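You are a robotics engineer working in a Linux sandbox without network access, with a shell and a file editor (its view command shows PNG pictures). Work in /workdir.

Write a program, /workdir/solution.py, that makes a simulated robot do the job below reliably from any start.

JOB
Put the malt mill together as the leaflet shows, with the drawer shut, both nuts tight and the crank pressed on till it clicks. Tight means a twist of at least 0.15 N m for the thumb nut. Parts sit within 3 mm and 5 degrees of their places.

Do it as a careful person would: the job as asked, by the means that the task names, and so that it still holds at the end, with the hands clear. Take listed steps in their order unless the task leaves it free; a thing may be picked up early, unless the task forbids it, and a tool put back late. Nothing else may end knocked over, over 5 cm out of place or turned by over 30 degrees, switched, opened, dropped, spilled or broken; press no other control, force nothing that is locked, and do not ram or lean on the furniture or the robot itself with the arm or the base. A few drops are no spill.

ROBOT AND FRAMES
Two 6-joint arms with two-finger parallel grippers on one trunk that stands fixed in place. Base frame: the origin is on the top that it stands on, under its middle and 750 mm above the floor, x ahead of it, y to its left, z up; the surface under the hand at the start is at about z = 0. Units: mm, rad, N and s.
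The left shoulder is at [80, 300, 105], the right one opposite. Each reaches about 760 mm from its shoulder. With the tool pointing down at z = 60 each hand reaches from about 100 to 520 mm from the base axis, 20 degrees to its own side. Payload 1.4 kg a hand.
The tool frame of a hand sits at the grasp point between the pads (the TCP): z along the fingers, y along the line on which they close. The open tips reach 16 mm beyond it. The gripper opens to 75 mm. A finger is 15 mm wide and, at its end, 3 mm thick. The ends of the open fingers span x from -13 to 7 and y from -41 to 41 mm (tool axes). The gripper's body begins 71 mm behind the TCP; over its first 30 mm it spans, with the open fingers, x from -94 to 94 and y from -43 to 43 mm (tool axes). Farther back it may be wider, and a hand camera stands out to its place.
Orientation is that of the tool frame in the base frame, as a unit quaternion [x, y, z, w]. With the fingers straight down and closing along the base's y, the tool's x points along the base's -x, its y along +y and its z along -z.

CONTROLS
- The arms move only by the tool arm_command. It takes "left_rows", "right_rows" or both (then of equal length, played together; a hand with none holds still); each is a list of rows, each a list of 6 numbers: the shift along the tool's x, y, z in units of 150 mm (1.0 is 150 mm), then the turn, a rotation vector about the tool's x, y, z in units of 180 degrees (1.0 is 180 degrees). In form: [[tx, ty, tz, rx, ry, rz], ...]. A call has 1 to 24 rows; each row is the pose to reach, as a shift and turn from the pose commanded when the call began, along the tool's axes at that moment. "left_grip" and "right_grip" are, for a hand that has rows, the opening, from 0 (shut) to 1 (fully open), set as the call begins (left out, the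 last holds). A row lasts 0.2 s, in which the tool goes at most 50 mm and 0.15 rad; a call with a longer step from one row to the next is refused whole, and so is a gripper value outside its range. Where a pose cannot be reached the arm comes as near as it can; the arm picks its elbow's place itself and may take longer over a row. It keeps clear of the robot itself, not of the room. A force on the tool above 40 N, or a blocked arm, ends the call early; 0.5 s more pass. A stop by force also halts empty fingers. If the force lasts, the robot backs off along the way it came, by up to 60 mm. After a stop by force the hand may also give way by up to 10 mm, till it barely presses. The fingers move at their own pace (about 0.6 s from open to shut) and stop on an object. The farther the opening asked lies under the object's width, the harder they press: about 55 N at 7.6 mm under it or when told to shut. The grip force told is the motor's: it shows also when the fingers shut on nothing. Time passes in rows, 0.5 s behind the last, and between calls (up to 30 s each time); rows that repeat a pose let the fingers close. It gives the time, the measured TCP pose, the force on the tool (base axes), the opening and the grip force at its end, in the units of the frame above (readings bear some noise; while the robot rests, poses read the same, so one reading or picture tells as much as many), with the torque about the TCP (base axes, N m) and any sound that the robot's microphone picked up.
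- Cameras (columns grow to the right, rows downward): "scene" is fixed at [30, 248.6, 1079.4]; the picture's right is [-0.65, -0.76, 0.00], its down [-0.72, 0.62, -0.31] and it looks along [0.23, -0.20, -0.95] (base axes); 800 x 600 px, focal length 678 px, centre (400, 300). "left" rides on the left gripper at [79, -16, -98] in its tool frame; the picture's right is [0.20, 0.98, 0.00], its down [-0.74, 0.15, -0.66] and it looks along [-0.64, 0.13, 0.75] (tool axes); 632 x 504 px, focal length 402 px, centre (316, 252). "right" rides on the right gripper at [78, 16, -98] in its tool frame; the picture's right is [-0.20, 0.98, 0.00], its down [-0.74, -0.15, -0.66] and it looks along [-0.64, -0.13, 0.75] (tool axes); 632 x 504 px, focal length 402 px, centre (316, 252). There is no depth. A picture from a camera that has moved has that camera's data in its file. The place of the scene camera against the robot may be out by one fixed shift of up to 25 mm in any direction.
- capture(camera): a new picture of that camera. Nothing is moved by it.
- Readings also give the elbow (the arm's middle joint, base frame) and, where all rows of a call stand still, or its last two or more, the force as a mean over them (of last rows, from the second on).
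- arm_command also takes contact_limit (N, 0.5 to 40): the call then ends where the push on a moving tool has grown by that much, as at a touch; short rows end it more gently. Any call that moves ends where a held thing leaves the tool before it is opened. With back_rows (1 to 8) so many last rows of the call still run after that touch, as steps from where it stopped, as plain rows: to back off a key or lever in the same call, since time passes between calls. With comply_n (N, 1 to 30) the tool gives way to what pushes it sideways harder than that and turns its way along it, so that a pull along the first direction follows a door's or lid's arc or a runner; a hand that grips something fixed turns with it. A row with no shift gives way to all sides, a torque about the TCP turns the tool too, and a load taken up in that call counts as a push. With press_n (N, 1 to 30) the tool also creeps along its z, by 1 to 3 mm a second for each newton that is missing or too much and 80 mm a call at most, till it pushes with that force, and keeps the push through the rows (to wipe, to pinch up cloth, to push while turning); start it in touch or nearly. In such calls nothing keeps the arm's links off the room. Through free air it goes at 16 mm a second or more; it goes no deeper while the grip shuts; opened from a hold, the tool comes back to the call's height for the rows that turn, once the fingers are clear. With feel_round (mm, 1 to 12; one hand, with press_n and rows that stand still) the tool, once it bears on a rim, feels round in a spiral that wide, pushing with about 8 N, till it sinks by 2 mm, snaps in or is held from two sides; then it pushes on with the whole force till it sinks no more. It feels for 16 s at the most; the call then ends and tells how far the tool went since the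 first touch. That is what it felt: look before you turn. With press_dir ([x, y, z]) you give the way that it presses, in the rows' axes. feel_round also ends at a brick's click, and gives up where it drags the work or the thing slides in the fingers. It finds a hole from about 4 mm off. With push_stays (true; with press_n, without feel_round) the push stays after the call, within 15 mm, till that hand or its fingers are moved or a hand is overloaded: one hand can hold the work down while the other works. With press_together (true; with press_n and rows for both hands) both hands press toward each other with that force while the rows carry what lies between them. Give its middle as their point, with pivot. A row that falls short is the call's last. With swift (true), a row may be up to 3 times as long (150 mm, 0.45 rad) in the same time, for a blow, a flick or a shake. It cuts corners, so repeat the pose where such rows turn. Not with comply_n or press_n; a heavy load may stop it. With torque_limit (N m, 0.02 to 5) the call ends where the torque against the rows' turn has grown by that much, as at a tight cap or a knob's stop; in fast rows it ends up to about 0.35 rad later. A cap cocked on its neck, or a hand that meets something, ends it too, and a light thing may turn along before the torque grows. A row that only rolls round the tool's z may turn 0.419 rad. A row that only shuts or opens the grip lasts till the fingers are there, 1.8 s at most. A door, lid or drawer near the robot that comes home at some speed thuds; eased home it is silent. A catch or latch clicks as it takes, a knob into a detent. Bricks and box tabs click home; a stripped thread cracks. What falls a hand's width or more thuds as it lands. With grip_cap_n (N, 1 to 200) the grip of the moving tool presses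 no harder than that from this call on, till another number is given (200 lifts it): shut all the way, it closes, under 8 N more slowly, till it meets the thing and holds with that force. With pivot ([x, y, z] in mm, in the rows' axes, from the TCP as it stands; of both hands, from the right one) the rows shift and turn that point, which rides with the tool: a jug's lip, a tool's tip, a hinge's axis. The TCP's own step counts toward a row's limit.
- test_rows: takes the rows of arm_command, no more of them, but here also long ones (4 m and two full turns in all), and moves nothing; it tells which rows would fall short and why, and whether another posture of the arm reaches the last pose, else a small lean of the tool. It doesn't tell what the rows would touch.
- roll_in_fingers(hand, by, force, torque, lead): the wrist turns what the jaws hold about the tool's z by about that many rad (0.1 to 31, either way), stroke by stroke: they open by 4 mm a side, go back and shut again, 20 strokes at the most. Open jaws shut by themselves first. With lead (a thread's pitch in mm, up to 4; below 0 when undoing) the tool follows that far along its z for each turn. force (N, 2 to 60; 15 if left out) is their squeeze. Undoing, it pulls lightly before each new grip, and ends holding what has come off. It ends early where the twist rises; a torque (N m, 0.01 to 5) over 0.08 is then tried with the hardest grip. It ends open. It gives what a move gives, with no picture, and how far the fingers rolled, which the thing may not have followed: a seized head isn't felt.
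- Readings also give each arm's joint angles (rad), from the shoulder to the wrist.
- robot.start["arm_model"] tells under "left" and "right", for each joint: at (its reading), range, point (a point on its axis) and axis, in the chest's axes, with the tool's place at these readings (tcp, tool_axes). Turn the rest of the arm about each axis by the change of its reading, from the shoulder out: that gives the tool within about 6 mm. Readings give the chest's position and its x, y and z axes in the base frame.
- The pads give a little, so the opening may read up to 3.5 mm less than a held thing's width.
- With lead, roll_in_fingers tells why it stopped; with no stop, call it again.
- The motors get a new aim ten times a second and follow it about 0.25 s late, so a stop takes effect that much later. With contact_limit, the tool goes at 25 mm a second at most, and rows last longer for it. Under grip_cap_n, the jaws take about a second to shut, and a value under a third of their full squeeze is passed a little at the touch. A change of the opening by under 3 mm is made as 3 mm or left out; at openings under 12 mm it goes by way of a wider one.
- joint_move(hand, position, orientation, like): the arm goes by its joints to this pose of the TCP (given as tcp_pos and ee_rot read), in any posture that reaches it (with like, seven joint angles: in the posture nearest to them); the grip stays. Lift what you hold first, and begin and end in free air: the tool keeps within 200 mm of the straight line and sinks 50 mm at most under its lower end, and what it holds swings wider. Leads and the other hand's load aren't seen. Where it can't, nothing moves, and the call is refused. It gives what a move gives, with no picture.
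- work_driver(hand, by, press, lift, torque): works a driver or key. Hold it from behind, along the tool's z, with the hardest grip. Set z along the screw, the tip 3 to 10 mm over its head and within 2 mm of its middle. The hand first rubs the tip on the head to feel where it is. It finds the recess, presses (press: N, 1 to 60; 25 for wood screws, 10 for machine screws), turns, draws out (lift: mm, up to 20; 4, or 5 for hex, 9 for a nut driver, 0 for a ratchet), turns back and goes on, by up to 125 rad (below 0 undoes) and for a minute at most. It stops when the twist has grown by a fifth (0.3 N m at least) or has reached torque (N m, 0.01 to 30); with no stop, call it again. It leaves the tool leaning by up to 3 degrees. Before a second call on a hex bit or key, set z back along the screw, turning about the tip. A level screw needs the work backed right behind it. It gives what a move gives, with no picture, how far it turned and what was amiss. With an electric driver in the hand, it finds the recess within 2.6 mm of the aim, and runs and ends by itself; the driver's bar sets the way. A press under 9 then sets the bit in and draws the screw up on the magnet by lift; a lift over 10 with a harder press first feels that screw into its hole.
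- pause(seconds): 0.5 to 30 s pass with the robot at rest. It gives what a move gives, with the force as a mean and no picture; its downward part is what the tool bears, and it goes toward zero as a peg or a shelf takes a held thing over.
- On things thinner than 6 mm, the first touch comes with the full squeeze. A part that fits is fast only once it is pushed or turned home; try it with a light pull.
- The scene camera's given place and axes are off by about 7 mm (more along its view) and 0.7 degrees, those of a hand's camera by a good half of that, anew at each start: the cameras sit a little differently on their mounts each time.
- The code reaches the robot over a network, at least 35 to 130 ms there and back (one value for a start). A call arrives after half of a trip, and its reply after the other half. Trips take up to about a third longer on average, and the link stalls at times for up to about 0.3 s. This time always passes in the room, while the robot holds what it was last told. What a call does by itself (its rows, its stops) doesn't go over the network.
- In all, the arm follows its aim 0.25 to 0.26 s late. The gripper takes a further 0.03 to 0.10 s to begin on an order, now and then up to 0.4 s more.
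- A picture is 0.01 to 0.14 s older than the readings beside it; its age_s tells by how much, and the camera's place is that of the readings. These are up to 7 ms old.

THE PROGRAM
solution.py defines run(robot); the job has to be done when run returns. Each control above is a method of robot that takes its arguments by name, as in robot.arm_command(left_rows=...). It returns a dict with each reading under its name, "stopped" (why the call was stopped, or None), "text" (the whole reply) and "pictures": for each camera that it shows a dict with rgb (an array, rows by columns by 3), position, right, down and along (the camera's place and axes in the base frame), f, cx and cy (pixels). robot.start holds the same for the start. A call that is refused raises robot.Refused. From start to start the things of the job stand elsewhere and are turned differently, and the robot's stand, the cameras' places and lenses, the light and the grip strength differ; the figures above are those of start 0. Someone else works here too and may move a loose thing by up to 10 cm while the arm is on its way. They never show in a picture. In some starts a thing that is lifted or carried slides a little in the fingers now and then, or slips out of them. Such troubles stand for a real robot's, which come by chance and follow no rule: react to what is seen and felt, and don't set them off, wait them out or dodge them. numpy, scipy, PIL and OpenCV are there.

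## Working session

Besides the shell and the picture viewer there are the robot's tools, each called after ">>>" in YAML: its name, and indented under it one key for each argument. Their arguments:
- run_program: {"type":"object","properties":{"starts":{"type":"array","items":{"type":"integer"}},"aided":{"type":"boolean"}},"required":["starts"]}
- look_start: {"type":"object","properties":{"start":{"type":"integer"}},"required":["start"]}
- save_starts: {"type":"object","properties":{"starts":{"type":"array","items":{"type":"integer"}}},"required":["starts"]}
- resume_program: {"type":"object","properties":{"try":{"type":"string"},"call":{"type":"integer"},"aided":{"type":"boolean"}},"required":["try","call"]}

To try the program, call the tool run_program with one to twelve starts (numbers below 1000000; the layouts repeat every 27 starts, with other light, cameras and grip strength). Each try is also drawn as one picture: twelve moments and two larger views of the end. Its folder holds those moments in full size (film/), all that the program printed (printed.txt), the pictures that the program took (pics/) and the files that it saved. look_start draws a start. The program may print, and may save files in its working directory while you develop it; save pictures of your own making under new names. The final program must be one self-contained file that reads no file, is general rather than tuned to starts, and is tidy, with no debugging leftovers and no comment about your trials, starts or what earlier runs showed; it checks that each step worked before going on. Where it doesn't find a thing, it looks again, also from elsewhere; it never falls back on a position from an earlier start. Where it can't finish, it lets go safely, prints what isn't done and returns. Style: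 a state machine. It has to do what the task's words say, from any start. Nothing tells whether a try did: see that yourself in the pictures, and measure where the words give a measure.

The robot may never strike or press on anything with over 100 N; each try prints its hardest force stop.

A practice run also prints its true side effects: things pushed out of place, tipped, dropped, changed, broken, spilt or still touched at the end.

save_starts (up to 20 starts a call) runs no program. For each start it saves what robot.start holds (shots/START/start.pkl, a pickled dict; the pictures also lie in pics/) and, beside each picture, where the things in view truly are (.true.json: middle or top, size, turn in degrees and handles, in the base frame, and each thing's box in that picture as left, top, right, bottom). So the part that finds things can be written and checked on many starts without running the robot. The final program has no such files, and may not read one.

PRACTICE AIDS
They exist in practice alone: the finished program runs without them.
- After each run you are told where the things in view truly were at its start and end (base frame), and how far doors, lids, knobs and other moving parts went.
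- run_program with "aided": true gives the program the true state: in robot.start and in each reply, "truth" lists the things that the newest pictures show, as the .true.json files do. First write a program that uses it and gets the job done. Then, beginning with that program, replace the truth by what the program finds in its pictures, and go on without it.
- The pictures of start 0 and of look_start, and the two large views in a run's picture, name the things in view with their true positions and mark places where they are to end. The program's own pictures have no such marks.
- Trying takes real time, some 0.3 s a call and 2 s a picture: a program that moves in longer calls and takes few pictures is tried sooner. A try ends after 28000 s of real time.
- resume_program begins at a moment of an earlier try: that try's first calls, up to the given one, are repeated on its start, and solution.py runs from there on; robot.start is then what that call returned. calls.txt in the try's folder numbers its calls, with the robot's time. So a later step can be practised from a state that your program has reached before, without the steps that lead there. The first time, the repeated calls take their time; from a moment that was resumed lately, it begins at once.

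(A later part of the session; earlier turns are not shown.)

```bash
cd /workdir; cat src/10_geometry.py src/20_shapes.py
```

```text
"""Put the malt mill together as its leaflet shows.

The hand cameras find the parts by matching solid models to their pictures.  One Kalman filter
holds the poses of all things together with the errors of the arms and cameras, so every picture
also calibrates the robot.  A state machine (at the end of the file) takes the leaflet's steps in
their order and checks each one before it goes on.  Units: mm, rad, N.
"""
import collections
import functools
import itertools

import cv2
import numpy as np
from scipy.spatial import ConvexHull, cKDTree
from scipy.spatial.transform import Rotation

PI = np.pi
DEG = PI / 180
X, Y, Z = np.eye(3)
RANDOM = np.random.default_rng(0)


class Setback(Exception):
    """A step did not work out; it may be tried again."""


# ------------------------------------------------------------------------------------- geometry
# Poses are 4 x 4 matrices, small changes of pose are (shift, rotation vector) in the pose's own
# axes.  Most functions also take stacks of them.

def pose(shift=(0, 0, 0), turn=(0, 0, 0)):
    shift, turn = np.broadcast_arrays(np.asarray(shift, float), np.asarray(turn, float))
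    T = np.zeros(shift.shape[:-1] + (4, 4))
    T[..., :3, :3] = Rotation.from_rotvec(turn.reshape(-1, 3).copy()).as_matrix().reshape(T[..., :3, :3].shape)
    T[..., :3, 3], T[..., 3, 3] = shift, 1
    return T


def about(axis, angle):
    return pose(turn=np.multiply.outer(angle, axis))


def from_axes(x, y, z, origin=(0, 0, 0)):
    columns = np.stack(np.broadcast_arrays(x, y, z, origin), -1).astype(float)
    return np.concatenate([columns, np.broadcast_to([0, 0, 0, 1], columns.shape[:-2] + (1, 4))], -2)


def exp(change):
    return pose(change[..., :3], change[..., 3:])


def log(T):
    turn = Rotation.from_matrix(T[..., :3, :3].reshape(-1, 3, 3)).as_rotvec()
    return np.concatenate([T[..., :3, 3], turn.reshape(T.shape[:-2] + (3,))], -1)


def inv(T):
    out = np.zeros_like(T)
    out[..., :3, :3] = np.swapaxes(T[..., :3, :3], -1, -2)
    out[..., :3, 3:] = -out[..., :3, :3] @ T[..., :3, 3:]
    out[..., 3, 3] = 1
    return out


def apply(T, points):
    if np.ndim(points) == 1:
        return T[..., :3, :3] @ points + T[..., :3, 3]
    return points @ np.swapaxes(T[..., :3, :3], -1, -2) + T[..., None, :3, 3]


def adjoint(T):
    """Carries a small change of pose from T's axes into those that T is given in."""
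    R = T[:3, :3]
    return np.block([[R, np.cross(T[:3, 3], R.T).T], [np.zeros((3, 3)), R]])


def norm(v):
    return np.linalg.norm(v, axis=-1)


def unit(v):
    return v / np.maximum(norm(v), 1e-9)[..., None]


def gap(A, B):
    """The distance and the angle between two poses."""
    change = log(inv(A) @ B)
    return norm(change[..., :3]), norm(change[..., 3:])


def between(A, B, shares):
    return A @ exp(np.multiply.outer(shares, log(inv(A) @ B)))


def levelled(T, axis=Z):
    """T, tipped the shortest way till its own `axis` points up."""
    up = T[:3, :3] @ axis
    tip = unit(np.cross(up, Z)) * np.arccos(np.clip(up[2], -1, 1))
    return pose(T[:3, 3], tip) @ pose(-T[:3, 3]) @ T


def spread(shift, turn):
    """A covariance of pose from standard deviations, each one number or one for every axis."""
    return np.diag(np.r_[np.ones(3) * shift, np.ones(3) * turn] ** 2)


# ----------------------------------------------------------------------------------- kinematics

SIDES = {"left": 1, "right": -1}
JOINT_LOW = np.array([-2.583, -1.536, 0.035, -1.536, 0.035, -2.059])
JOINT_HIGH = np.array([3.019, 2.059, 3.054, 1.536, 3.107, 2.059])
JOINT_ZERO = np.array([0, 0, 0, 0, PI / 2, 0])
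LINK_ENDS = np.array([(60, 300, 105), (20, 0, 0), (0, 0, 264), (-60, 0, 245), (0, 0, 74), (0, 0, 0)])
LINK_WEIGHTS = [(1, (0, 0, 132), 13.7), (2, (-50, 0, 125), 9.8), (3, (-10, 0, 50), 4.4),
                (4, (0, 0, 10), 3.9), (5, (10, 0, 70), 6.9)]
JOINT_STIFFNESS = np.array([320, 380, 340, 20, 13, 10])
WRIST_TO_TOOL = pose((44, 0, 166.3))


def joint_axes(side):
    return np.array([-side * Z, Y, Y, Y, -side * X, -side * Z])


def links(side, q):
    """The poses of an ideal arm's six links and, last, of its tool."""
    steps = pose(LINK_ENDS * (1, side, 1), (q - JOINT_ZERO)[..., None] * joint_axes(side))
    chain = list(itertools.accumulate(np.moveaxis(steps, -3, 0), np.matmul))
    return chain + [chain[-1] @ WRIST_TO_TOOL]


def joints_for(side, T):
    """The joint angles that put an ideal arm's tool at T; nan where it is too far."""
    wrist = (T @ inv(WRIST_TO_TOOL))[..., :3, 3] - LINK_ENDS[0] * (1, side, 1)
    yaw = np.arctan2(wrist[..., 1], wrist[..., 0])
    M = about(Z, -yaw) @ T
    pitch = (np.arctan2(M[..., 0, 2], M[..., 2, 2]) + 1) % (2 * PI) - 1
    out = norm(wrist[..., :2]) - LINK_ENDS[1, 0] - LINK_ENDS[4, 2] * np.sin(pitch)
    up = wrist[..., 2] - LINK_ENDS[4, 2] * np.cos(pitch)
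    upper, fore = norm(LINK_ENDS[2]), norm(LINK_ENDS[3])
    with np.errstate(invalid="ignore"):
        bend = np.arccos((out ** 2 + up ** 2 - upper ** 2 - fore ** 2) / (2 * upper * fore))
    shoulder = np.arctan2(out, up) - np.arctan2(fore * np.sin(bend), upper + fore * np.cos(bend))
    elbow = bend + np.arctan2(-LINK_ENDS[3, 0], LINK_ENDS[3, 2])
    return np.stack([-side * yaw, shoulder, elbow, pitch - shoulder - elbow,
                     PI / 2 + side * np.arcsin(np.clip(M[..., 1, 2], -1, 1)),
                     -side * np.arctan2(M[..., 1, 0], M[..., 1, 1])], -1)


def joint_room(q):
    """How far the tightest joint is from its end."""
    return np.nan_to_num(np.minimum(q - JOINT_LOW, JOINT_HIGH - q).min(-1), nan=-1)


def sprung(side, q, force, point, torque=np.zeros(3)):
    """How far the soft joints must be aimed beyond q to put a force on the point, and a torque (N m) beside it."""
    return np.stack([T[..., :3, :3] @ axis * (np.cross(point - T[..., :3, 3], force) / 1000 + torque)
                     for T, axis in zip(links(side, q), joint_axes(side))], -2).sum(-1) / JOINT_STIFFNESS


def gravity_torques(side, q):
    """What the arm's own weight puts on each joint, in N m."""
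    chain, torques = links(side, q), np.zeros(np.shape(q))
    weight = moment = 0
    for k, middle, newtons in reversed(LINK_WEIGHTS):
        weight, moment = weight + newtons, moment + newtons * apply(chain[k], np.array(middle))
        lever, axis = moment - weight * chain[k][..., :3, 3], chain[k][..., :3, :3] @ joint_axes(side)[k]
        torques[..., k] = (axis[..., 1] * lever[..., 0] - axis[..., 0] * lever[..., 1]) / 1000
    return torques


# --------------------------------------------------------------------------------- solid models

GREEN, PINE, BRASS, WOOD, METAL, BOARD, PAPER, ROBOT = range(8)
SIGHTS = apply(about(Z, np.arange(300) * PI * (3 - 5 ** 0.5)) @ about(Y, np.arccos(np.linspace(-0.997, 0.997, 300))), Z)


def box(x, y, z, material):
    return np.array(list(itertools.product(x, y, z)), float), material, False


def rod(axis, profile, material, at=(0, 0), sides=16):
    """A turned solid along `axis`; the profile lists (place along the axis, radius)."""
    angles = (np.arange(sides) + 0.5) * 2 * PI / sides
    grow = 2 / (1 + np.cos(PI / sides))
    points = np.array([(at[0] + grow * r * np.cos(a), at[1] + grow * r * np.sin(a), h)
                       for h, r in profile for a in angles])
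    return points[:, {"x": [2, 0, 1], "y": [0, 2, 1], "z": [0, 1, 2]}[axis]], material, True


def hull(points, material):
    return np.array(points, float), material, False


def mirrored(solids, axis):
    return solids + [(points * (1 - 2 * axis), *rest) for points, *rest in solids]


class Shape:
    """A union of convex solids, sampled along its edges and over its faces.

    holes: (centre, normal, radius) of bore mouths, which count as edges only.
    spin: the axis round which it looks the same.  twins: the turns that leave it as it is.
    ups: those of its axes that may point up when it lies loose.
    """

    def __init__(self, solids, holes=(), spin=None, twins=(np.eye(4),), ups=(Z,), step=2.0):
        self.spin, self.twins, self.ups, self.step = spin, np.array(twins), ups, step
        self.moves = np.eye(6) if spin is None else np.diag(np.r_[1, 1, 1, 1 - spin])
        self.pieces = [points for points, _, _ in solids]
        self.corners = np.vstack(self.pieces)
        self.low, self.high = self.corners.min(0), self.corners.max(0)
        self.middle = (self.low + self.high) / 2
        self.radius = norm(self.corners - self.middle).max()
        self.marks = self.middle + 0.7 * self.radius * np.array([X, -X, Y, Z] if spin is None else [spin, -spin])
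        faces = [self._faces(points) for points, _, _ in solids]
        self.planes = np.vstack(faces).astype(np.float32)
        self.first_plane = np.cumsum([0] + [len(f) for f in faces[:-1]])
        self.materials = np.array([material for _, material, _ in solids])
        self._sample_edges(solids, faces, holes)
        self._sample_faces(solids)

    @staticmethod
    def _faces(points):
        planes = ConvexHull(points).equations
        same = np.abs(planes[:, None] - planes) @ [1, 1, 1, 0.01] < 1e-4
        return planes[~np.tril(same, -1).any(1)]

    def _sample_edges(self, solids, faces, holes):
        rows = []
        for (points, _, smooth), planes in zip(solids, faces):
            touch = np.abs(points @ planes[:, :3].T + planes[:, 3]) < 1e-3
            for i, j in zip(*np.nonzero(np.triu(touch.T.astype(int) @ touch >= 2, 1))):
                ends, normals = points[touch[:, i] & touch[:, j]], planes[[i, j], :3]
                along = ends @ np.cross(*normals)
                a, b = ends[along.argmin()], ends[along.argmax()]
                count = max(1, round(norm(b - a) / self.step))
                soft = normals[0] @ normals[1] > (0.8 if smooth else 0.95)
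                rows += [np.r_[a + (b - a) * (k + 0.5) / count, unit(b - a), normals.ravel(), soft, norm(b - a) / count]
                         for k in range(count)]
        rows = np.array(rows)
        # An edge that is buried, or flush with a neighbour of the same stuff, cannot be seen.
        angles = (np.arange(12) + 0.5)[:, None, None] * PI / 6
        ring = rows[:, :3] + 0.25 * (np.cos(angles) * rows[:, 6:9] + np.sin(angles) * np.cross(rows[:, 3:6], rows[:, 6:9]))
        heights = self.heights(ring.reshape(-1, 3)).reshape(12, len(rows), -1)
        inside, stuff = heights.min(2) < 0, self.materials[heights.argmin(2)]
        mixed = np.where(inside, stuff, -1).max(0) > np.where(inside, stuff, 99).min(0)
        blunt = (rows[:, 6:9] * rows[:, 9:12]).sum(1) > 0.76
        rows = rows[(inside.sum(0) < 12) & ((inside.sum(0) != 6) | mixed | blunt)]
        doubles = [j for i, j in cKDTree(rows[:, :3]).query_pairs(0.45 * self.step)
                   if not rows[i, 12] and abs(rows[i, 3:6] @ rows[j, 3:6]) > 0.999
                   and norm(np.cross(rows[i, :3] - rows[j, :3], rows[i, 3:6])) < 0.05]
        rows = list(np.delete(rows, doubles, 0))
        for centre, normal, radius in holes:
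            for out in apply(about(normal, np.arange(12) * PI / 6), unit(np.cross(normal, (1, 2, 3)))):
                rows.append(np.r_[centre + radius * out, np.cross(normal, out), normal, normal, 0, radius * PI / 6])
        rows = np.array(rows)
        self.edges, self.edge_ways, self.edge_faces = rows[:, :3], rows[:, 3:6], rows[:, 6:12].reshape(-1, 2, 3)
        self.edge_soft, self.edge_lengths = rows[:, 12] > 0, rows[:, 13]

    def _sample_faces(self, solids, count=700):
        hulls = [ConvexHull(points) for points, _, _ in solids]
        triangles = np.vstack([h.points[h.simplices] for h in hulls])
        normals = np.vstack([h.equations[:, :3] for h in hulls])
        stuff = np.concatenate([np.full(len(h.simplices), m) for h, m in zip(hulls, self.materials)])
        areas = norm(np.cross(triangles[:, 1] - triangles[:, 0], triangles[:, 2] - triangles[:, 0]))
        chosen = RANDOM.choice(len(areas), count, p=areas / areas.sum())
        points = (RANDOM.dirichlet([1, 1, 1], count)[:, :, None] * triangles[chosen]).sum(1)
        bare = self.heights(points + 0.3 * normals[chosen]).min(1) > 0
        self.spots, self.spot_faces, self.spot_materials = points[bare], normals[chosen][bare], stuff[chosen][bare]

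    def heights(self, points):
        """How far each point is outside each solid (at least); negative inside."""
        over = points.astype(np.float32) @ self.planes[:, :3].T + self.planes[:, 3]
        return np.maximum.reduceat(over, self.first_plane, axis=1)

    def hides(self, eye, points, grow=-0.12):
        """Whether the shape, grown by `grow`, stands between the eye and each point."""
        over = (self.planes[:, :3] @ eye + self.planes[:, 3] - grow).astype(np.float32)
        slope = (points - eye).astype(np.float32) @ self.planes[:, :3].T
        with np.errstate(divide="ignore", invalid="ignore"):
            cut = -over / slope
        enter = np.maximum.reduceat(np.where(slope < 0, cut, 0), self.first_plane, axis=1)
        leave = np.minimum.reduceat(np.where(slope >= 0, cut, np.inf), self.first_plane, axis=1)
        return (enter < np.minimum(leave, 1)).any(1)

    def seen_edges(self, eye):
        facing = ((eye - self.edges)[:, None] * self.edge_faces).sum(2) > 0
        found = np.nonzero(np.where(self.edge_soft, facing[:, 0] != facing[:, 1], facing.any(1)))[0]
        return found[~self.hides(eye, self.edges[found])]

    def seen_spots(self, eye):
        found = np.nonzero((unit(eye - self.spots) * self.spot_faces).sum(1) > 0.15)[0]
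        return found[~self.hides(eye, self.spots[found])]

    def sketches(self):
        """For each of the SIGHTS, a few of the edge samples and face spots that are seen from there."""
        edges, spots = [], []
        for sight in SIGHTS:
            eye = self.middle + sight * (250 + self.radius)
            found = self.seen_edges(eye)
            shown = np.cumsum(self.edge_lengths[found] * norm(np.cross(self.edge_ways[found], sight)))
            edges.append(found[np.searchsorted(shown, (np.arange(56) + 0.5) / 56 * shown[-1])])
            found = self.seen_spots(eye)
            shown = np.cumsum(np.maximum(self.spot_faces[found] @ sight, 0.01))
            spots.append(found[np.searchsorted(shown, (np.arange(20) + 0.5) / 20 * shown[-1])])
        return (*(np.float32(table) for table in (self.edges[edges], self.edge_ways[edges], self.spots[spots])), self.spot_materials[spots])

    def sketch(self, sights):
        nearest = (sights @ SIGHTS.T).argmax(1)
        return [table[nearest] for table in self.sketches]

    def resting(self, up, step):
        """Poses on the table, with the first solid over the origin and `up` up, turned in steps of about `step` mm."""
        lying = levelled(about(Y, 1e-6), up)
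        lying = pose(-np.r_[apply(lying, self.pieces[0].mean(0))[:2], apply(lying, self.corners)[:, 2].min()]) @ lying
        span = 2 * PI / (len(self.twins) if abs(up[2]) else 1)
        count = 1 if self.spin is not None and abs(up @ self.spin) else int(span * self.radius / step) + 1
        return about(Z, np.arange(count) * span / count) @ lying

    def skin(self):
        """Points all over the outside, for collision tests."""
        points = np.vstack([self.corners, self.edges, self.spots])
        cells = np.round(points / np.clip(self.radius / 10, 3, 7))
        return points[np.unique(cells, axis=0, return_index=True)[1]]


HALF_TURN = about(Z, [0, PI])
QUARTER_TURNS = about(Z, np.arange(4) * PI / 2)

# The frame: x along the rollers with the crank at +x, the drawer's mouth at -y, z up from its foot.
SLOT_Y, AXLE_Z, STUD_X, CHEEK_TOP, STUD_TOP, LEDGE_Z = 16.6, 106.6, 53.2, 132.6, 154.0, 86.1
FRAME = Shape(
    [box((-85, 85), (-60, 60), (0, 7.4), WOOD), box((-85, 85), (47, 60), (0, 73.5), WOOD),
     box((-64, -60.2), (-48, 48), (73.5, CHEEK_TOP), GREEN), box((60.2, 64), (0, 48), (73.5, CHEEK_TOP), GREEN)]
    + mirrored([box((71.5, 85), (-60, 60), (0, 73.5), WOOD), box((41.8, 85), (-60, 60), (60.4, 73.5), WOOD),
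                box((42.3, 64), (-48, 48), (73.5, 101.9), GREEN), box((42.3, 64), (-11.3, 11.3), (73.5, CHEEK_TOP), GREEN),
                *mirrored([box((42.3, 64), (21.9, 48), (73.5, CHEEK_TOP), GREEN)], Y),
                rod("z", [(CHEEK_TOP, 2.9), (STUD_TOP - 1, 2.9), (STUD_TOP, 2)], METAL, (STUD_X, 0), 12)], X)
    + mirrored([box((-85, 85), (33.8, 60), (60.4, 73.5), WOOD), box((-43, 43), (33.5, 48), (73.5, LEDGE_Z), GREEN),
                box((-43, 43), (42.7, 48), (73.5, 96.4), GREEN)], Y))
ROLLER_BODY = rod("x", [(-41, 14.5), (-39.6, 15.9), (39.6, 15.9), (41, 14.5)], METAL, sides=20)
SHORT_ROLLER = Shape([ROLLER_BODY, rod("x", [(-59, 4.6), (59, 4.6)], METAL, sides=12)], spin=X, twins=HALF_TURN)
DRIVE_ROLLER = Shape([ROLLER_BODY, rod("x", [(-59, 4.6), (88.2, 4.6)], METAL, sides=12),
                      rod("x", [(88.2, 7.8), (92.3, 7.8)], BRASS, sides=12),
                      rod("x", [(92.3, 3.6), (105, 3.6)], METAL, sides=12)], spin=X)
CAP = Shape([box((-11, 11), (-44, 44), (0, 12.1), GREEN)] + mirrored([box((-5.1, 5.1), (11.8, 21.5), (-19.9, 0), BRASS)], Y),
            holes=[(12.1 * Z, Z, 3.5), (0 * Z, -Z, 3.5)], twins=HALF_TURN, ups=(Z, X, -Z))
NUT = Shape([rod("z", [(-2.7, 10.5), (7.5, 10.5)], BRASS, sides=20), rod("z", [(-7.5, 6.7), (-2.7, 6.7)], BRASS)],
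            holes=[(7.5 * Z, Z, 2.9), (-7.5 * Z, -Z, 2.9)], spin=Z, ups=(Z, X, -Z))
CRANK = Shape([rod("x", [(0, 11), (20, 11)], GREEN), box((13, 19.6), (-6.4, 6.4), (-80.7, 0), GREEN),
               rod("x", [(19.6, 6.9), (26.5, 11), (71.1, 11), (78, 6.9)], PINE, (0, -73.2))], holes=[(0 * X, -X, 5)],
              ups=(Y, -Y))
DRAWER = Shape([box((-70.1, 70.1), (-50.3, 54.3), (0, 4.1), PINE), box((-70.1, 70.1), (49.5, 54.3), (0, 51.1), PINE),
                box((-74.5, 74.5), (-58.2, -50.3), (0, 54.3), PINE),
                rod("y", [(-72.1, 4.9), (-58.2, 4.9)], BRASS, (0, 27.1), 12), rod("y", [(-81.3, 9.8), (-72.1, 9.8)], BRASS, (0, 27.1))]
               + mirrored([box((65.3, 70.1), (-50.3, 54.3), (0, 51.1), PINE)], X))
HOPPER_LEVELS = [(40.9, 40.1, 40.7), (40.9, 40.1, 77), (60, 60, 125), (60, 60, 143)]
HOPPER = Shape(
    mirrored([box((-40.9, 40.9), (36.8, 40.1), (0, 40.7), METAL)]
             + [hull([(s * (x - t), y - t, z) for x, y, z in pair for s in (-1, 1) for t in (0, 3.3)], METAL)
                for pair in itertools.pairwise(HOPPER_LEVELS)], Y)
    + mirrored([hull([(x - t, s * (y - t), z) for x, y, z in pair for s in (-1, 1) for t in (0, 3.3)], METAL)
                for pair in itertools.pairwise(HOPPER_LEVELS)], X), twins=HALF_TURN, step=3)
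LID = Shape([box((-63, 63), (-63, 63), (0, 11.2), PINE), box((-55, 55), (-55, 55), (-3.2, 0), PINE),
             rod("z", [(11.2, 6.5), (22.2, 6.5)], WOOD, sides=12), rod("z", [(22.2, 11.4), (34.8, 11.4)], WOOD)],
            twins=QUARTER_TURNS, step=3)
BOARD_TOP = 8
ROLLER_BOARD = Shape(
    [box((-120, 120), (-150, 150), (0, BOARD_TOP), BOARD)]
    + [box((x - 10.8, x + 10.8), (80, 100), (8, 32.3), PINE) for x in (-75, -20)]
    + [rod("z", [(32.3, 2.7), (40, 2.7)], PINE, (x, 90), 8) for x in (-75, -20)]
    + [rod("z", [(8, 2.1), (14.6, 2.1)], PINE, (-75, y), 8) for y in (-50, -110)]
    + [box((x + a, x + b), (y - 4.8, y + 4.8), (8, top), PINE) for x in (-8, 57) for y in (-60, -110)
       for a, b, top in ((-22.3, -15.6, 24.3), (15.6, 22.3, 24.3), (-22.3, 22.3, 14))], step=4)
HOPPER_BOARD = Shape([box((-150, 150), (-150, 150), (0, BOARD_TOP), BOARD)]
                     + [box((x - 4.9, x + 4.9), (45, 125), (8, 17), PINE) for x in (-40.4, -109.8)], step=4)
LEAFLET = Shape([hull([(x, y, z) for x in (-210, 210) for y, z in ((-96, 0), (38, 265), (96, 0))], PAPER)], step=6)
FIXTURES = Shape([rod("z", [(0, 55), (900, 55)], ROBOT)]
                 + mirrored([rod("z", [(0, 45), (130, 45)], ROBOT, (60, 300)), box((20, 100), (195, 405), (0, 22), ROBOT)], Y),
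                 step=50)

# A finger's sections in the tool's axes: z, back x, front x, inner and outer y beyond half the opening.
FINGER = np.array([(16, -5, 6, 0.1, 2.7), (2, -17.2, 6.3, 0, 4.9), (-10, -28, 6.3, 0.75, 7), (-28, -44, 6.3, 1.8, 14.1),
                   (-45, -61.5, 6.2, 3, 21.6), (-56, -94, 6.3, 3.6, 25.7), (-72, -94, 6.5, 5, 25.2)])
FULL_OPENING = 75


def finger_solids(opening, sections=FINGER):
    return mirrored([hull([(x, opening / 2 + y, row[0]) for row in pair for x in row[1:3] for y in row[3:]], ROBOT)
                     for pair in itertools.pairwise(sections)], Y)


def gripper_solids(opening):
    return finger_solids(opening) + [box((-94, 13), (-70, 70), (-90, -62), ROBOT)]


OPEN_FINGERS = Shape(finger_solids(FULL_OPENING, FINGER[:5]))


@functools.cache
def gripper(opening):
    return Shape(gripper_solids(opening), step=20)


@functools.cache
def hand_balls(side, opening):
    """The gripper and its camera as balls (x, y, z, radius) in the tool's axes; the fingers come first."""
    balls = []
    for z in (16, 12, 8, 3, -3, -10, -18, -27, -36, -45, -56, -68):
        back, front, inner, outer = (np.interp(-z, -FINGER[:, 0], FINGER[:, k]) for k in range(1, 5))
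        for x in np.linspace(back, front, int((front - back) / (5 if z > 0 else 12)) + 2):
            balls += [(x, s * (opening / 2 + y), z, 0) for s in (-1, 1) for y in (inner, outer)]
    balls += [(x, y, -84, 15) for x in (-82, -56, -30, -4) for y in (-39, -13, 13, 39)]
    balls += [(x, -16 * side, -110, r) for x, r in ((10, 12), (30, 12), (50, 12), (80, 22))]
    return np.array(balls + [(-44, 0, z, 33) for z in (-115, -140, -165)] + [(-78, 0, -105, 22)])


# The rest of an arm as (link, point on it, radius).
ARM_BALLS = ([(1, (0, 0, z), 42) for z in (60, 110, 160, 210, 264)] + [(2, (-60, 0, z), 38) for z in (45, 95, 145, 195, 245)]
             + [(3, (x, 0, 70), 36) for x in (-35, 0, 35)])
```

```bash
cd /workdir; cat src/30_belief.py src/40_vision.py
```

```text
# --------------------------------------------------------------------------------------- belief

class Belief:
    """A Kalman filter over the errors of all that is estimated; each item owns a slice of it."""

    def __init__(self):
        self.items, self.P = [], np.zeros((0, 0))

    def add(self, item, cov):
        item.belief, item.at = self, slice(len(self.P), len(self.P) + len(cov))
        self.items.append(item)
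        self.P = np.pad(self.P, (0, len(cov)))
        self.P[item.at, item.at] = cov

    def cov(self, J):
        return J @ self.P @ J.T

    def learn(self, J, information, pull):
        """Takes in a measurement of J @ error, given as information matrix and vector."""
        PJ = self.P @ J.T
        gain = PJ @ np.linalg.inv(np.eye(len(J)) + information @ J @ PJ)
        self.P -= gain @ information @ PJ.T
        self.P = (self.P + self.P.T) / 2
        change = gain @ pull
        for item in self.items:
            item.correct(change[item.at])

    def restate(self, at, J, noise=0):
        """The error in slice `at` becomes J @ error, plus fresh noise."""
        self.P[at] = J @ self.P
        self.P[:, at] = self.P @ J.T
        self.P[at, at] += noise


class Thing:
    """A rigid thing with a pose on its parent: an arm's tool, another thing, or None for the table."""

    def __init__(self, belief, name, shape, parent=None, local=None, cov=np.zeros((6, 6))):
        self.name, self.shape, self.parent, self.local = name, shape, parent, local
        belief.add(self, cov)

    @property
    def known(self):
        return self.local is not None

    @property
    def pose(self):
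        return self.parent.pose @ self.local if self.parent else self.local

    @property
    def middle(self):
        return apply(self.pose, self.shape.middle)

    def rides_on(self, other):
        return self is other or self.parent is other or isinstance(self.parent, Thing) and self.parent.rides_on(other)

    def correct(self, change):
        if self.known:
            self.local = self.local @ exp(change)

    def jacobian(self):
        J = np.eye(len(self.belief.P))[self.at]
        return J + adjoint(inv(self.local)) @ self.parent.jacobian() if self.parent else J

    def seen_from(self, other):
        """This thing's pose in the other's axes, and how that depends on the filter's errors."""
        T = inv(other.pose) @ self.pose
        return T, self.jacobian() - adjoint(inv(T)) @ other.jacobian()

    def attach(self, parent, noise=0):
        """From now on it moves with `parent`."""
        local, J = self.seen_from(parent) if parent else (self.pose, self.jacobian())
        self.parent, self.local = parent, local
        self.belief.restate(self.at, J, noise)

    def put(self, local, cov, parent=None):
        """Forgets all about it but this."""
        self.parent, self.local = parent, local
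        self.belief.restate(self.at, np.zeros((6, len(self.belief.P))), cov)

    def relabel(self, turn):
        """Gives the thing, which has not moved, axes that are turned by `turn`."""
        self.local = self.local @ turn
        self.belief.restate(self.at, adjoint(inv(turn)) @ np.eye(len(self.belief.P))[self.at])

    def doubt(self, cov):
        self.belief.P[self.at, self.at] += cov


class ArmModel:
    """Where an arm's tool truly is, given its joint readings.

    Its errors: joint offsets (6), give of joints 2 to 5 under weight (4), the foot's shift and tilt
    (5), a small rest (6) that holds only near the present posture, and the gears' play (6), which
    changes with every move.
    """
    GIVE = np.array([0.08, 0.2, 0.3, 0.9]) * DEG
    DOUBT = np.r_[np.array([1, 1, 1.5, 3, 3, 3]) * DEG, np.array([0.06, 0.12, 0.3, 0.5]) * DEG, 10, 10, 5, 0.7 * DEG, 0.7 * DEG]
    REST = np.array([0.7, 0.7, 0.7, 0.2 * DEG, 0.2 * DEG, 0.2 * DEG, *np.array([0.11, 0.03, 0.03, 0.06, 0.12, 0.12]) * DEG])

    def __init__(self, belief, side, q):
        self.side, self.q = side, q
        self.errors = np.r_[np.zeros(6), self.GIVE, np.zeros(17)]
        belief.add(self, np.diag(np.r_[self.DOUBT, self.REST] ** 2))

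    def correct(self, change):
        self.errors = self.errors + change

    def set_joints(self, q):
        keep = np.exp(-norm(q - self.q) / np.repeat([0.8, 0.02], 6))
        rest = slice(self.at.stop - 12, self.at.stop)
        self.belief.restate(rest, keep[:, None] * np.eye(len(self.belief.P))[rest], np.diag(self.REST ** 2 * (1 - keep ** 2)))
        self.errors[15:] *= keep
        self.q = q

    def _foot(self):
        pivot = LINK_ENDS[0] * (1, self.side, 1)
        return pose(pivot + self.errors[10:13], np.r_[self.errors[13:15], 0]) @ pose(-pivot)

    def _bend(self, q):
        return self.errors[:6] + self.errors[21:] + np.r_[0, self.errors[6:10], 0] * gravity_torques(self.side, q)

    def links(self, q):
        foot = self._foot()
        chain = [foot @ T for T in links(self.side, q + self._bend(q))]
        return chain[:-1] + [chain[-1] @ exp(self.errors[15:21])]

    def tool(self, q):
        return self.links(q)[-1]

    @property
    def pose(self):
        return self.tool(self.q)

    def solve(self, T):
        """The joint readings at which the tool is truly at T."""
        q = joints_for(self.side, inv(self._foot()) @ T @ exp(-self.errors[15:21]))
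        return q - self._bend(np.nan_to_num(q) - self.errors[:6])

    def jacobian(self):
        chain = self.links(self.q)
        in_tool = [adjoint(inv(chain[-1]) @ T) for T in chain[:6] + [pose(chain[0][:3, 3])]]
        joints = np.array([A[:, 3:] @ axis for A, axis in zip(in_tool, joint_axes(self.side))]).T
        J = np.zeros((6, len(self.belief.P)))
        J[:, self.at] = np.hstack([joints, (joints * gravity_torques(self.side, self.q))[:, 1:5], in_tool[6][:, :5], np.eye(6), joints])
        return J


# --------------------------------------------------------------------------------------- vision

def told_camera(picture):
    return exp(log(from_axes(picture["right"], picture["down"], picture["along"], picture["position"])))


class Lens:
    def __init__(self, picture):
        self.f, self.centre = picture["f"], (picture["cx"] - 0.5, picture["cy"] - 0.5)
        self.size = np.array(picture["rgb"].shape[1::-1])

    def pixels(self, points):
        """Where points in the camera's axes fall; those behind it fall far outside."""
        scale = self.f / np.maximum(points[..., 2], 1e-3)
        return np.stack([points[..., 0] * scale + self.centre[0], points[..., 1] * scale + self.centre[1]], -1)

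    def read(self, plane, pixels, *channel):
        """The plane's values at the pixels; outside the picture, those of its rim."""
        column, row = (np.clip(pixels[..., k] + 0.5, 0, int(self.size[k]) - 1).astype(np.intp) for k in (0, 1))
        return plane[*channel, row, column]

    def free_of(self, solids):
        """A mask of the pixels that the solids, given as (shape, pose in the camera's axes), leave free."""
        free = np.zeros(self.size[::-1], np.uint8)
        free[3:-3, 3:-3] = 1
        for shape, T in solids:
            for points in shape.pieces:
                points = apply(T, points)
                if points[:, 2].max() > 0:
                    points[:, 2] = np.maximum(points[:, 2], 5)
                    outline = cv2.convexHull(self.pixels(points).astype(np.int32))
                    cv2.fillConvexPoly(free, outline, 0)
                    cv2.polylines(free, [outline], True, 0, 9)
        return free > 0


def colour_table():
    """For each material and tint (log red/green, log blue/green), how much the tint speaks for it.

    Glare and shade move a tint along its line to grey, so it scatters more along that line.
    """
    tints = np.stack(np.meshgrid(TINT_STEPS, TINT_STEPS, indexing="ij"), -1)

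    def density(u, v, along, across):
        way = unit(np.array([u, v]))
        off = tints - (u, v)
        return np.exp(-0.5 * ((off @ way / along) ** 2 + (off @ (-way[1], way[0]) / across) ** 2)) / (along * across)

    materials = np.array([density(*tint) for tint in TINTS])
    usual = 0.5 * density(*TABLE_TINT) + 0.2 * materials[BOARD] + 0.05 * materials[METAL] + 0.3
    return (0.7 * materials / (materials + usual) - 0.3).astype(np.float32)


TINT_STEPS = np.arange(-64, 64) / 40
TINTS = [(-0.52, -0.3, 0.2, 0.09), (0.25, -0.55, 0.3, 0.09), (0.3, -0.85, 0.3, 0.09), (0.3, -0.35, 0.15, 0.08),
         (0, -0.07, 0.1, 0.08), (0.12, -0.2, 0.08, 0.07), (0, -0.05, 0.08, 0.08), (0, -0.05, 0.08, 0.08)]
TABLE_TINT = (-0.23, -0.16, 0.08, 0.06)
COLOUR_TABLE = colour_table()


def colour_evidence(rgb):
    level = np.log(cv2.blur(rgb, (3, 3)).astype(np.float32) + 8)
    steps = np.clip(40 * (level[..., ::2] - level[..., 1:2]) + 64.5, 0, 127).astype(np.intp)
    return COLOUR_TABLE[:, steps[..., 0], steps[..., 1]]


BEARINGS = 8                      # edges are sorted by their direction in the picture
BLURS = np.array([1.5, 3, 6, 12, 24])


class View:
    """One picture of a hand camera."""

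    def __init__(self, hand, rgb, q, opening):
        self.hand, self.lens, self.rgb, self.q, self.opening = hand, hand.lens, rgb, q, opening
        self.tone = cv2.GaussianBlur(np.sqrt(self.rgb.astype(np.float32) + 6) * 16, (0, 0), 0.7)
        self.maps, self.intruders = {}, []
        self.place()
        self.overlook([])

    def place(self):
        """Works out where the camera was, by the present calibration."""
        self.tool = self.hand.model.tool(self.q)
        self.camera = self.tool @ self.hand.camera.local

    def overlook(self, solids):
        """Searches are to pass over the gripper and these solids."""
        own = [] if self.opening is None else [(gripper(round(self.opening)), self.tool)]
        self.free = self.lens.free_of([(shape, inv(self.camera) @ T) for shape, T in own + solids])

    def edge_distances(self):
        """For each bearing, how far every pixel is from an edge that runs that way."""
        smooth = cv2.GaussianBlur(self.tone, (0, 0), 0.7)
        dx, dy = cv2.Sobel(smooth, cv2.CV_32F, 1, 0), cv2.Sobel(smooth, cv2.CV_32F, 0, 1)
        xx, yy, xy = (dx * dx).sum(2), (dy * dy).sum(2), (dx * dy).sum(2)
        across, size = 0.5 * np.arctan2(2 * xy, xx - yy), np.sqrt(xx + yy)
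        edge = cv2.Canny((size * np.cos(across)).astype(np.int16), (size * np.sin(across)).astype(np.int16), 16, 28, L2gradient=True)
        off = np.cos(2 * (across - np.arange(BEARINGS, dtype=np.float32)[:, None, None] * np.float32(PI / BEARINGS)))
        return np.array([np.minimum(4 * cv2.distanceTransform((~((edge > 0) & (near > 0.75))).astype(np.uint8), cv2.DIST_L2, 3), 255)
                         for near in off], np.uint8)

    def evidence(self, blur):
        """Maps of what speaks for or against an edge of each bearing, or a face of each material, being about here."""
        blur = BLURS[np.abs(np.log(BLURS / blur)).argmin()]
        if blur not in self.maps:
            near = np.exp(-0.5 * (np.arange(256, dtype=np.float32) / 4 / float(blur)) ** 2)[self.edge_distances]
            box_size = (int(8 * blur) + 13,) * 2
            planes = [plane - 0.6 * cv2.blur(plane, box_size) - 0.25 for plane in near]
            planes += [cv2.blur(plane, (int(blur) | 1,) * 2) for plane in colour_evidence(self.rgb)]
            self.maps[blur] = (100 * np.array(planes)).astype(np.int8)
        return self.maps[blur] * self.free

    def rough_scores(self, shape, poses, slack):
        """How well the shape fits at each of many poses, each of which may be off by `slack` mm."""
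        T = inv(self.camera) @ poses
        middle = apply(T, shape.middle)
        rim = self.lens.size / 2 + 0.5 * self.lens.f * shape.radius / np.maximum(middle[:, 2:], 50)
        rows = np.nonzero((middle[:, 2] > 50) & (np.abs(self.lens.pixels(middle) - self.lens.centre) < rim).all(1))[0]
        scores = np.zeros(len(poses))
        if len(rows):
            maps = self.evidence(slack * self.lens.f / np.median(middle[rows, 2]))
            T = T[rows].astype(np.float32)
            edges, ways, spots, materials = shape.sketch(unit(inv(T)[:, :3, 3] - shape.middle))
            edges, ways = apply(T, edges), ways @ np.swapaxes(T[:, :3, :3], 1, 2)
            right, down = (ways[..., k] * edges[..., 2] - edges[..., k] * ways[..., 2] for k in (0, 1))
            bearing = np.rint(np.arctan2(-right, down) * (BEARINGS / PI)).astype(np.intp) & (BEARINGS - 1)
            scores[rows] = (self.lens.read(maps, self.lens.pixels(edges), bearing).mean(1)
                            + self.lens.read(maps, self.lens.pixels(apply(T, spots)), BEARINGS + materials).mean(1)) / 100
        return scores

    def colour_scores(self, material, points, slack):
        """How much the colours speak for the material being at each of the points."""
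        local = apply(inv(self.camera), points)
        return self.lens.read(self.evidence(slack * self.lens.f / 350)[BEARINGS + material], self.lens.pixels(local)) / 100

    def blockers(self, solids):
        own = [] if self.opening is None else [(gripper(round(self.opening)), self.tool, 0.8)]
        return own + [(shape, T, -0.5) for shape, T in solids]

    def unhidden(self, points, blockers):
        """Which of the points are in the picture, with nothing before them."""
        local = apply(inv(self.camera), points)
        shown = (local[:, 2] > 30) & (np.abs(self.lens.pixels(local) - self.lens.centre) < self.lens.size / 2 - 5).all(1)
        eye, rays = self.camera[:3, 3], unit(points - self.camera[:3, 3])
        for shape, T, grow in blockers:
            rows = np.nonzero(shown & (norm(np.cross(rays, apply(T, shape.middle) - eye)) < shape.radius + 1))[0]
            if len(rows):
                shown[rows] = ~shape.hides(apply(inv(T), eye), apply(inv(T), points[rows]), grow)
        return shown

    def outline(self, shape, T, blockers):
        """The shape's edge samples that this picture must show."""
        found = shape.seen_edges(apply(inv(T), self.camera[:3, 3]))
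        found = found[::1 + len(found) // 700]
        return found[self.unhidden(apply(T, shape.edges[found]), blockers)]

    def match(self, shape, T, found, slack):
        """Looks across each edge sample for the picture's edge, about `slack` pixels either way.

        Returns the offsets, how they change with the pose, the trust in each match, the weight of
        each sample, and how much better the pose is borne out than one some pixels beside it.
        """
        T = inv(self.camera) @ T
        points, ways = apply(T, shape.edges[found]), shape.edge_ways[found] @ T[:3, :3].T
        flat = points[:, :2] / points[:, 2:]
        run = ways[:, :2] - flat * ways[:, 2:]
        along, scale = unit(run), self.lens.f / points[:, 2:]
        across = along[:, ::-1] * (-1, 1)
        slope = np.c_[across, -(across * flat).sum(1)] * scale @ T[:3, :3]
        reach = max(6, int(2.5 * slack + 2))
        steps = np.arange(-reach - 0.5, reach + 0.6, 0.5)
        lines = self.lens.pixels(points)[:, None] + steps[:, None] * across[:, None]
        tones = sum(cv2.remap(self.tone, (lines + k * along[:, None]).astype(np.float32), None, cv2.INTER_LINEAR,
                              borderMode=cv2.BORDER_REPLICATE) for k in (-1.5, 0, 1.5)) / 3
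        jump = norm(tones[:, 2:] - tones[:, :-2])
        before, here, after = jump[:, :-2], jump[:, 1:-1], jump[:, 2:]
        peak = (here > before) & (here >= after) & (here > 2)
        places = steps[2:-2] + 0.25 * peak * (before - after) / np.minimum(before - 2 * here + after, -1e-6)
        strength = peak * here / (here + 6)
        likely = strength * np.exp(-0.5 * (places / slack) ** 2)
        best = np.arange(len(found)), likely.argmax(1)
        clear = np.clip(strength / 0.5, 0, 1) ** 2
        borne = [(clear * np.exp(-0.5 * ((places - aside) / 1.0) ** 2)).max(1) for aside in (0, -4.5, -3, 3, 4.5)]
        weight = np.minimum(norm(run) * scale[:, 0] * shape.edge_lengths[found] / 4, 1)
        return (places[best], np.c_[slope, np.cross(shape.edges[found], slope)], likely[best] ** 2 / (likely.sum(1) + 0.05),
                weight, borne[0] - np.mean(borne[1:], 0))


class Fit:
    """A shape's pose, drawn from `start` onto the edges in the views.

    Each view may differ from the common pose by `play` (a covariance), as no calibration is perfect.
    `information` and `pull` tell what the edges alone say of the pose; `quality` (up to 1) how
    well they bear it out, and `amount` how much of the outline was in sight.
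    """

    def __init__(self, shape, start, guess, cov, views, solids, play, slacks=(3, 3, 2, 2, 1.3, 1, 1)):
        self.pose, self.quality, self.amount = start, 0, 0
        prior = np.linalg.inv(cov + spread(0.01, 1e-4))
        moves = shape.moves
        own = {view: np.zeros(6) for view in views}
        for k, slack in enumerate(slacks):
            if k % 4 == 0:
                outlines = {view: view.outline(shape, self.pose, view.blockers(solids)) for view in own}
                own = {view: own[view] for view in sorted(own, key=lambda view: -len(outlines[view]))[:8] if len(outlines[view]) > 5}
            if not own:
                self.quality = self.amount = 0
                return
            terms, borne, self.amount = {}, 0, 0
            for view in own:
                offsets, J, trust, weight, support = view.match(shape, self.pose @ exp(own[view]), outlines[view], slack)
                weighted = moves @ J.T * trust * weight / slack ** 2
                information = weighted @ J @ moves
                terms[view] = np.linalg.solve(np.eye(6) + information @ play, np.c_[information, weighted @ offsets + information @ own[view]])
                borne, self.amount = borne + support @ weight, self.amount + weight.sum()
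            self.information, self.pull = np.split(sum(terms.values()), [6], axis=1)
            step = moves @ np.linalg.solve(self.information + prior, self.pull[:, 0] + prior @ log(inv(self.pose) @ guess))
            own = {view: moves @ play @ term @ np.r_[-step, 1] for view, term in terms.items()}
            self.pose, self.pull = self.pose @ exp(step), self.pull[:, 0] - self.information @ step
            self.quality, self.views = borne / (self.amount + 3), list(own)

    @property
    def merit(self):
        return self.quality * self.amount / (self.amount + 15)


def search(shape, seeds, cov, views, slack, keep=1):
    """Poses near the seeds at which the shape fits best, by ever finer random trials.

    `cov` is the doubt about each seed, in the table's axes at the shape's middle; the seeds
    themselves lie about `slack` mm apart.
    """
    prior = np.linalg.inv(cov + spread(0.01, 1e-4))
    metric = np.linalg.inv(spread(1, 1.6 / shape.radius))
    changes = np.zeros((len(seeds), 6))
    if len(seeds) < 50:
        seeds, changes = np.repeat(seeds, 1500, 0), RANDOM.multivariate_normal(np.zeros(6), 1.5 * cov, 1500 * len(seeds))
    while True:
        middles = apply(seeds, shape.middle)
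        poses = pose(middles + changes[:, :3], changes[:, 3:]) @ pose(-middles) @ seeds
        scores = sum(view.rough_scores(shape, poses, slack) for view in views) - 0.01 * ((changes @ prior) * changes).sum(1)
        order = np.argsort(-scores)[:3000]
        peaks = order[distinct(shape, poses[order], 0.3 * shape.radius + slack, int(keep * max(slack, 1.2) ** 0.7))]
        if slack < 1.2:
            return poses[peaks]
        best = np.union1d(peaks, order[distinct(shape, poses[order], slack, 5 + int(slack))])
        best = np.r_[best, np.repeat(best, 1200 // len(best) + 20)]
        steps = RANDOM.multivariate_normal(np.zeros(6), np.linalg.inv(2 * prior + 1.5 * metric / slack ** 2), len(best))
        steps[:len(set(best))] = 0
        seeds, changes, slack = seeds[best], changes[best] + steps, slack * 0.7


def distinct(shape, poses, apart, count):
    """The first `count` of the poses, leaving out each that is within `apart` mm of an earlier one."""
    marks = apply(poses, shape.marks)
    left, chosen = np.ones(len(poses), bool), []
    while left.any() and len(chosen) < count:
        chosen.append(left.argmax())
        left &= norm(marks[:, None] - apply(poses[chosen[-1]] @ shape.twins, shape.marks)).max(2).min(1) > apart
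    return chosen
```

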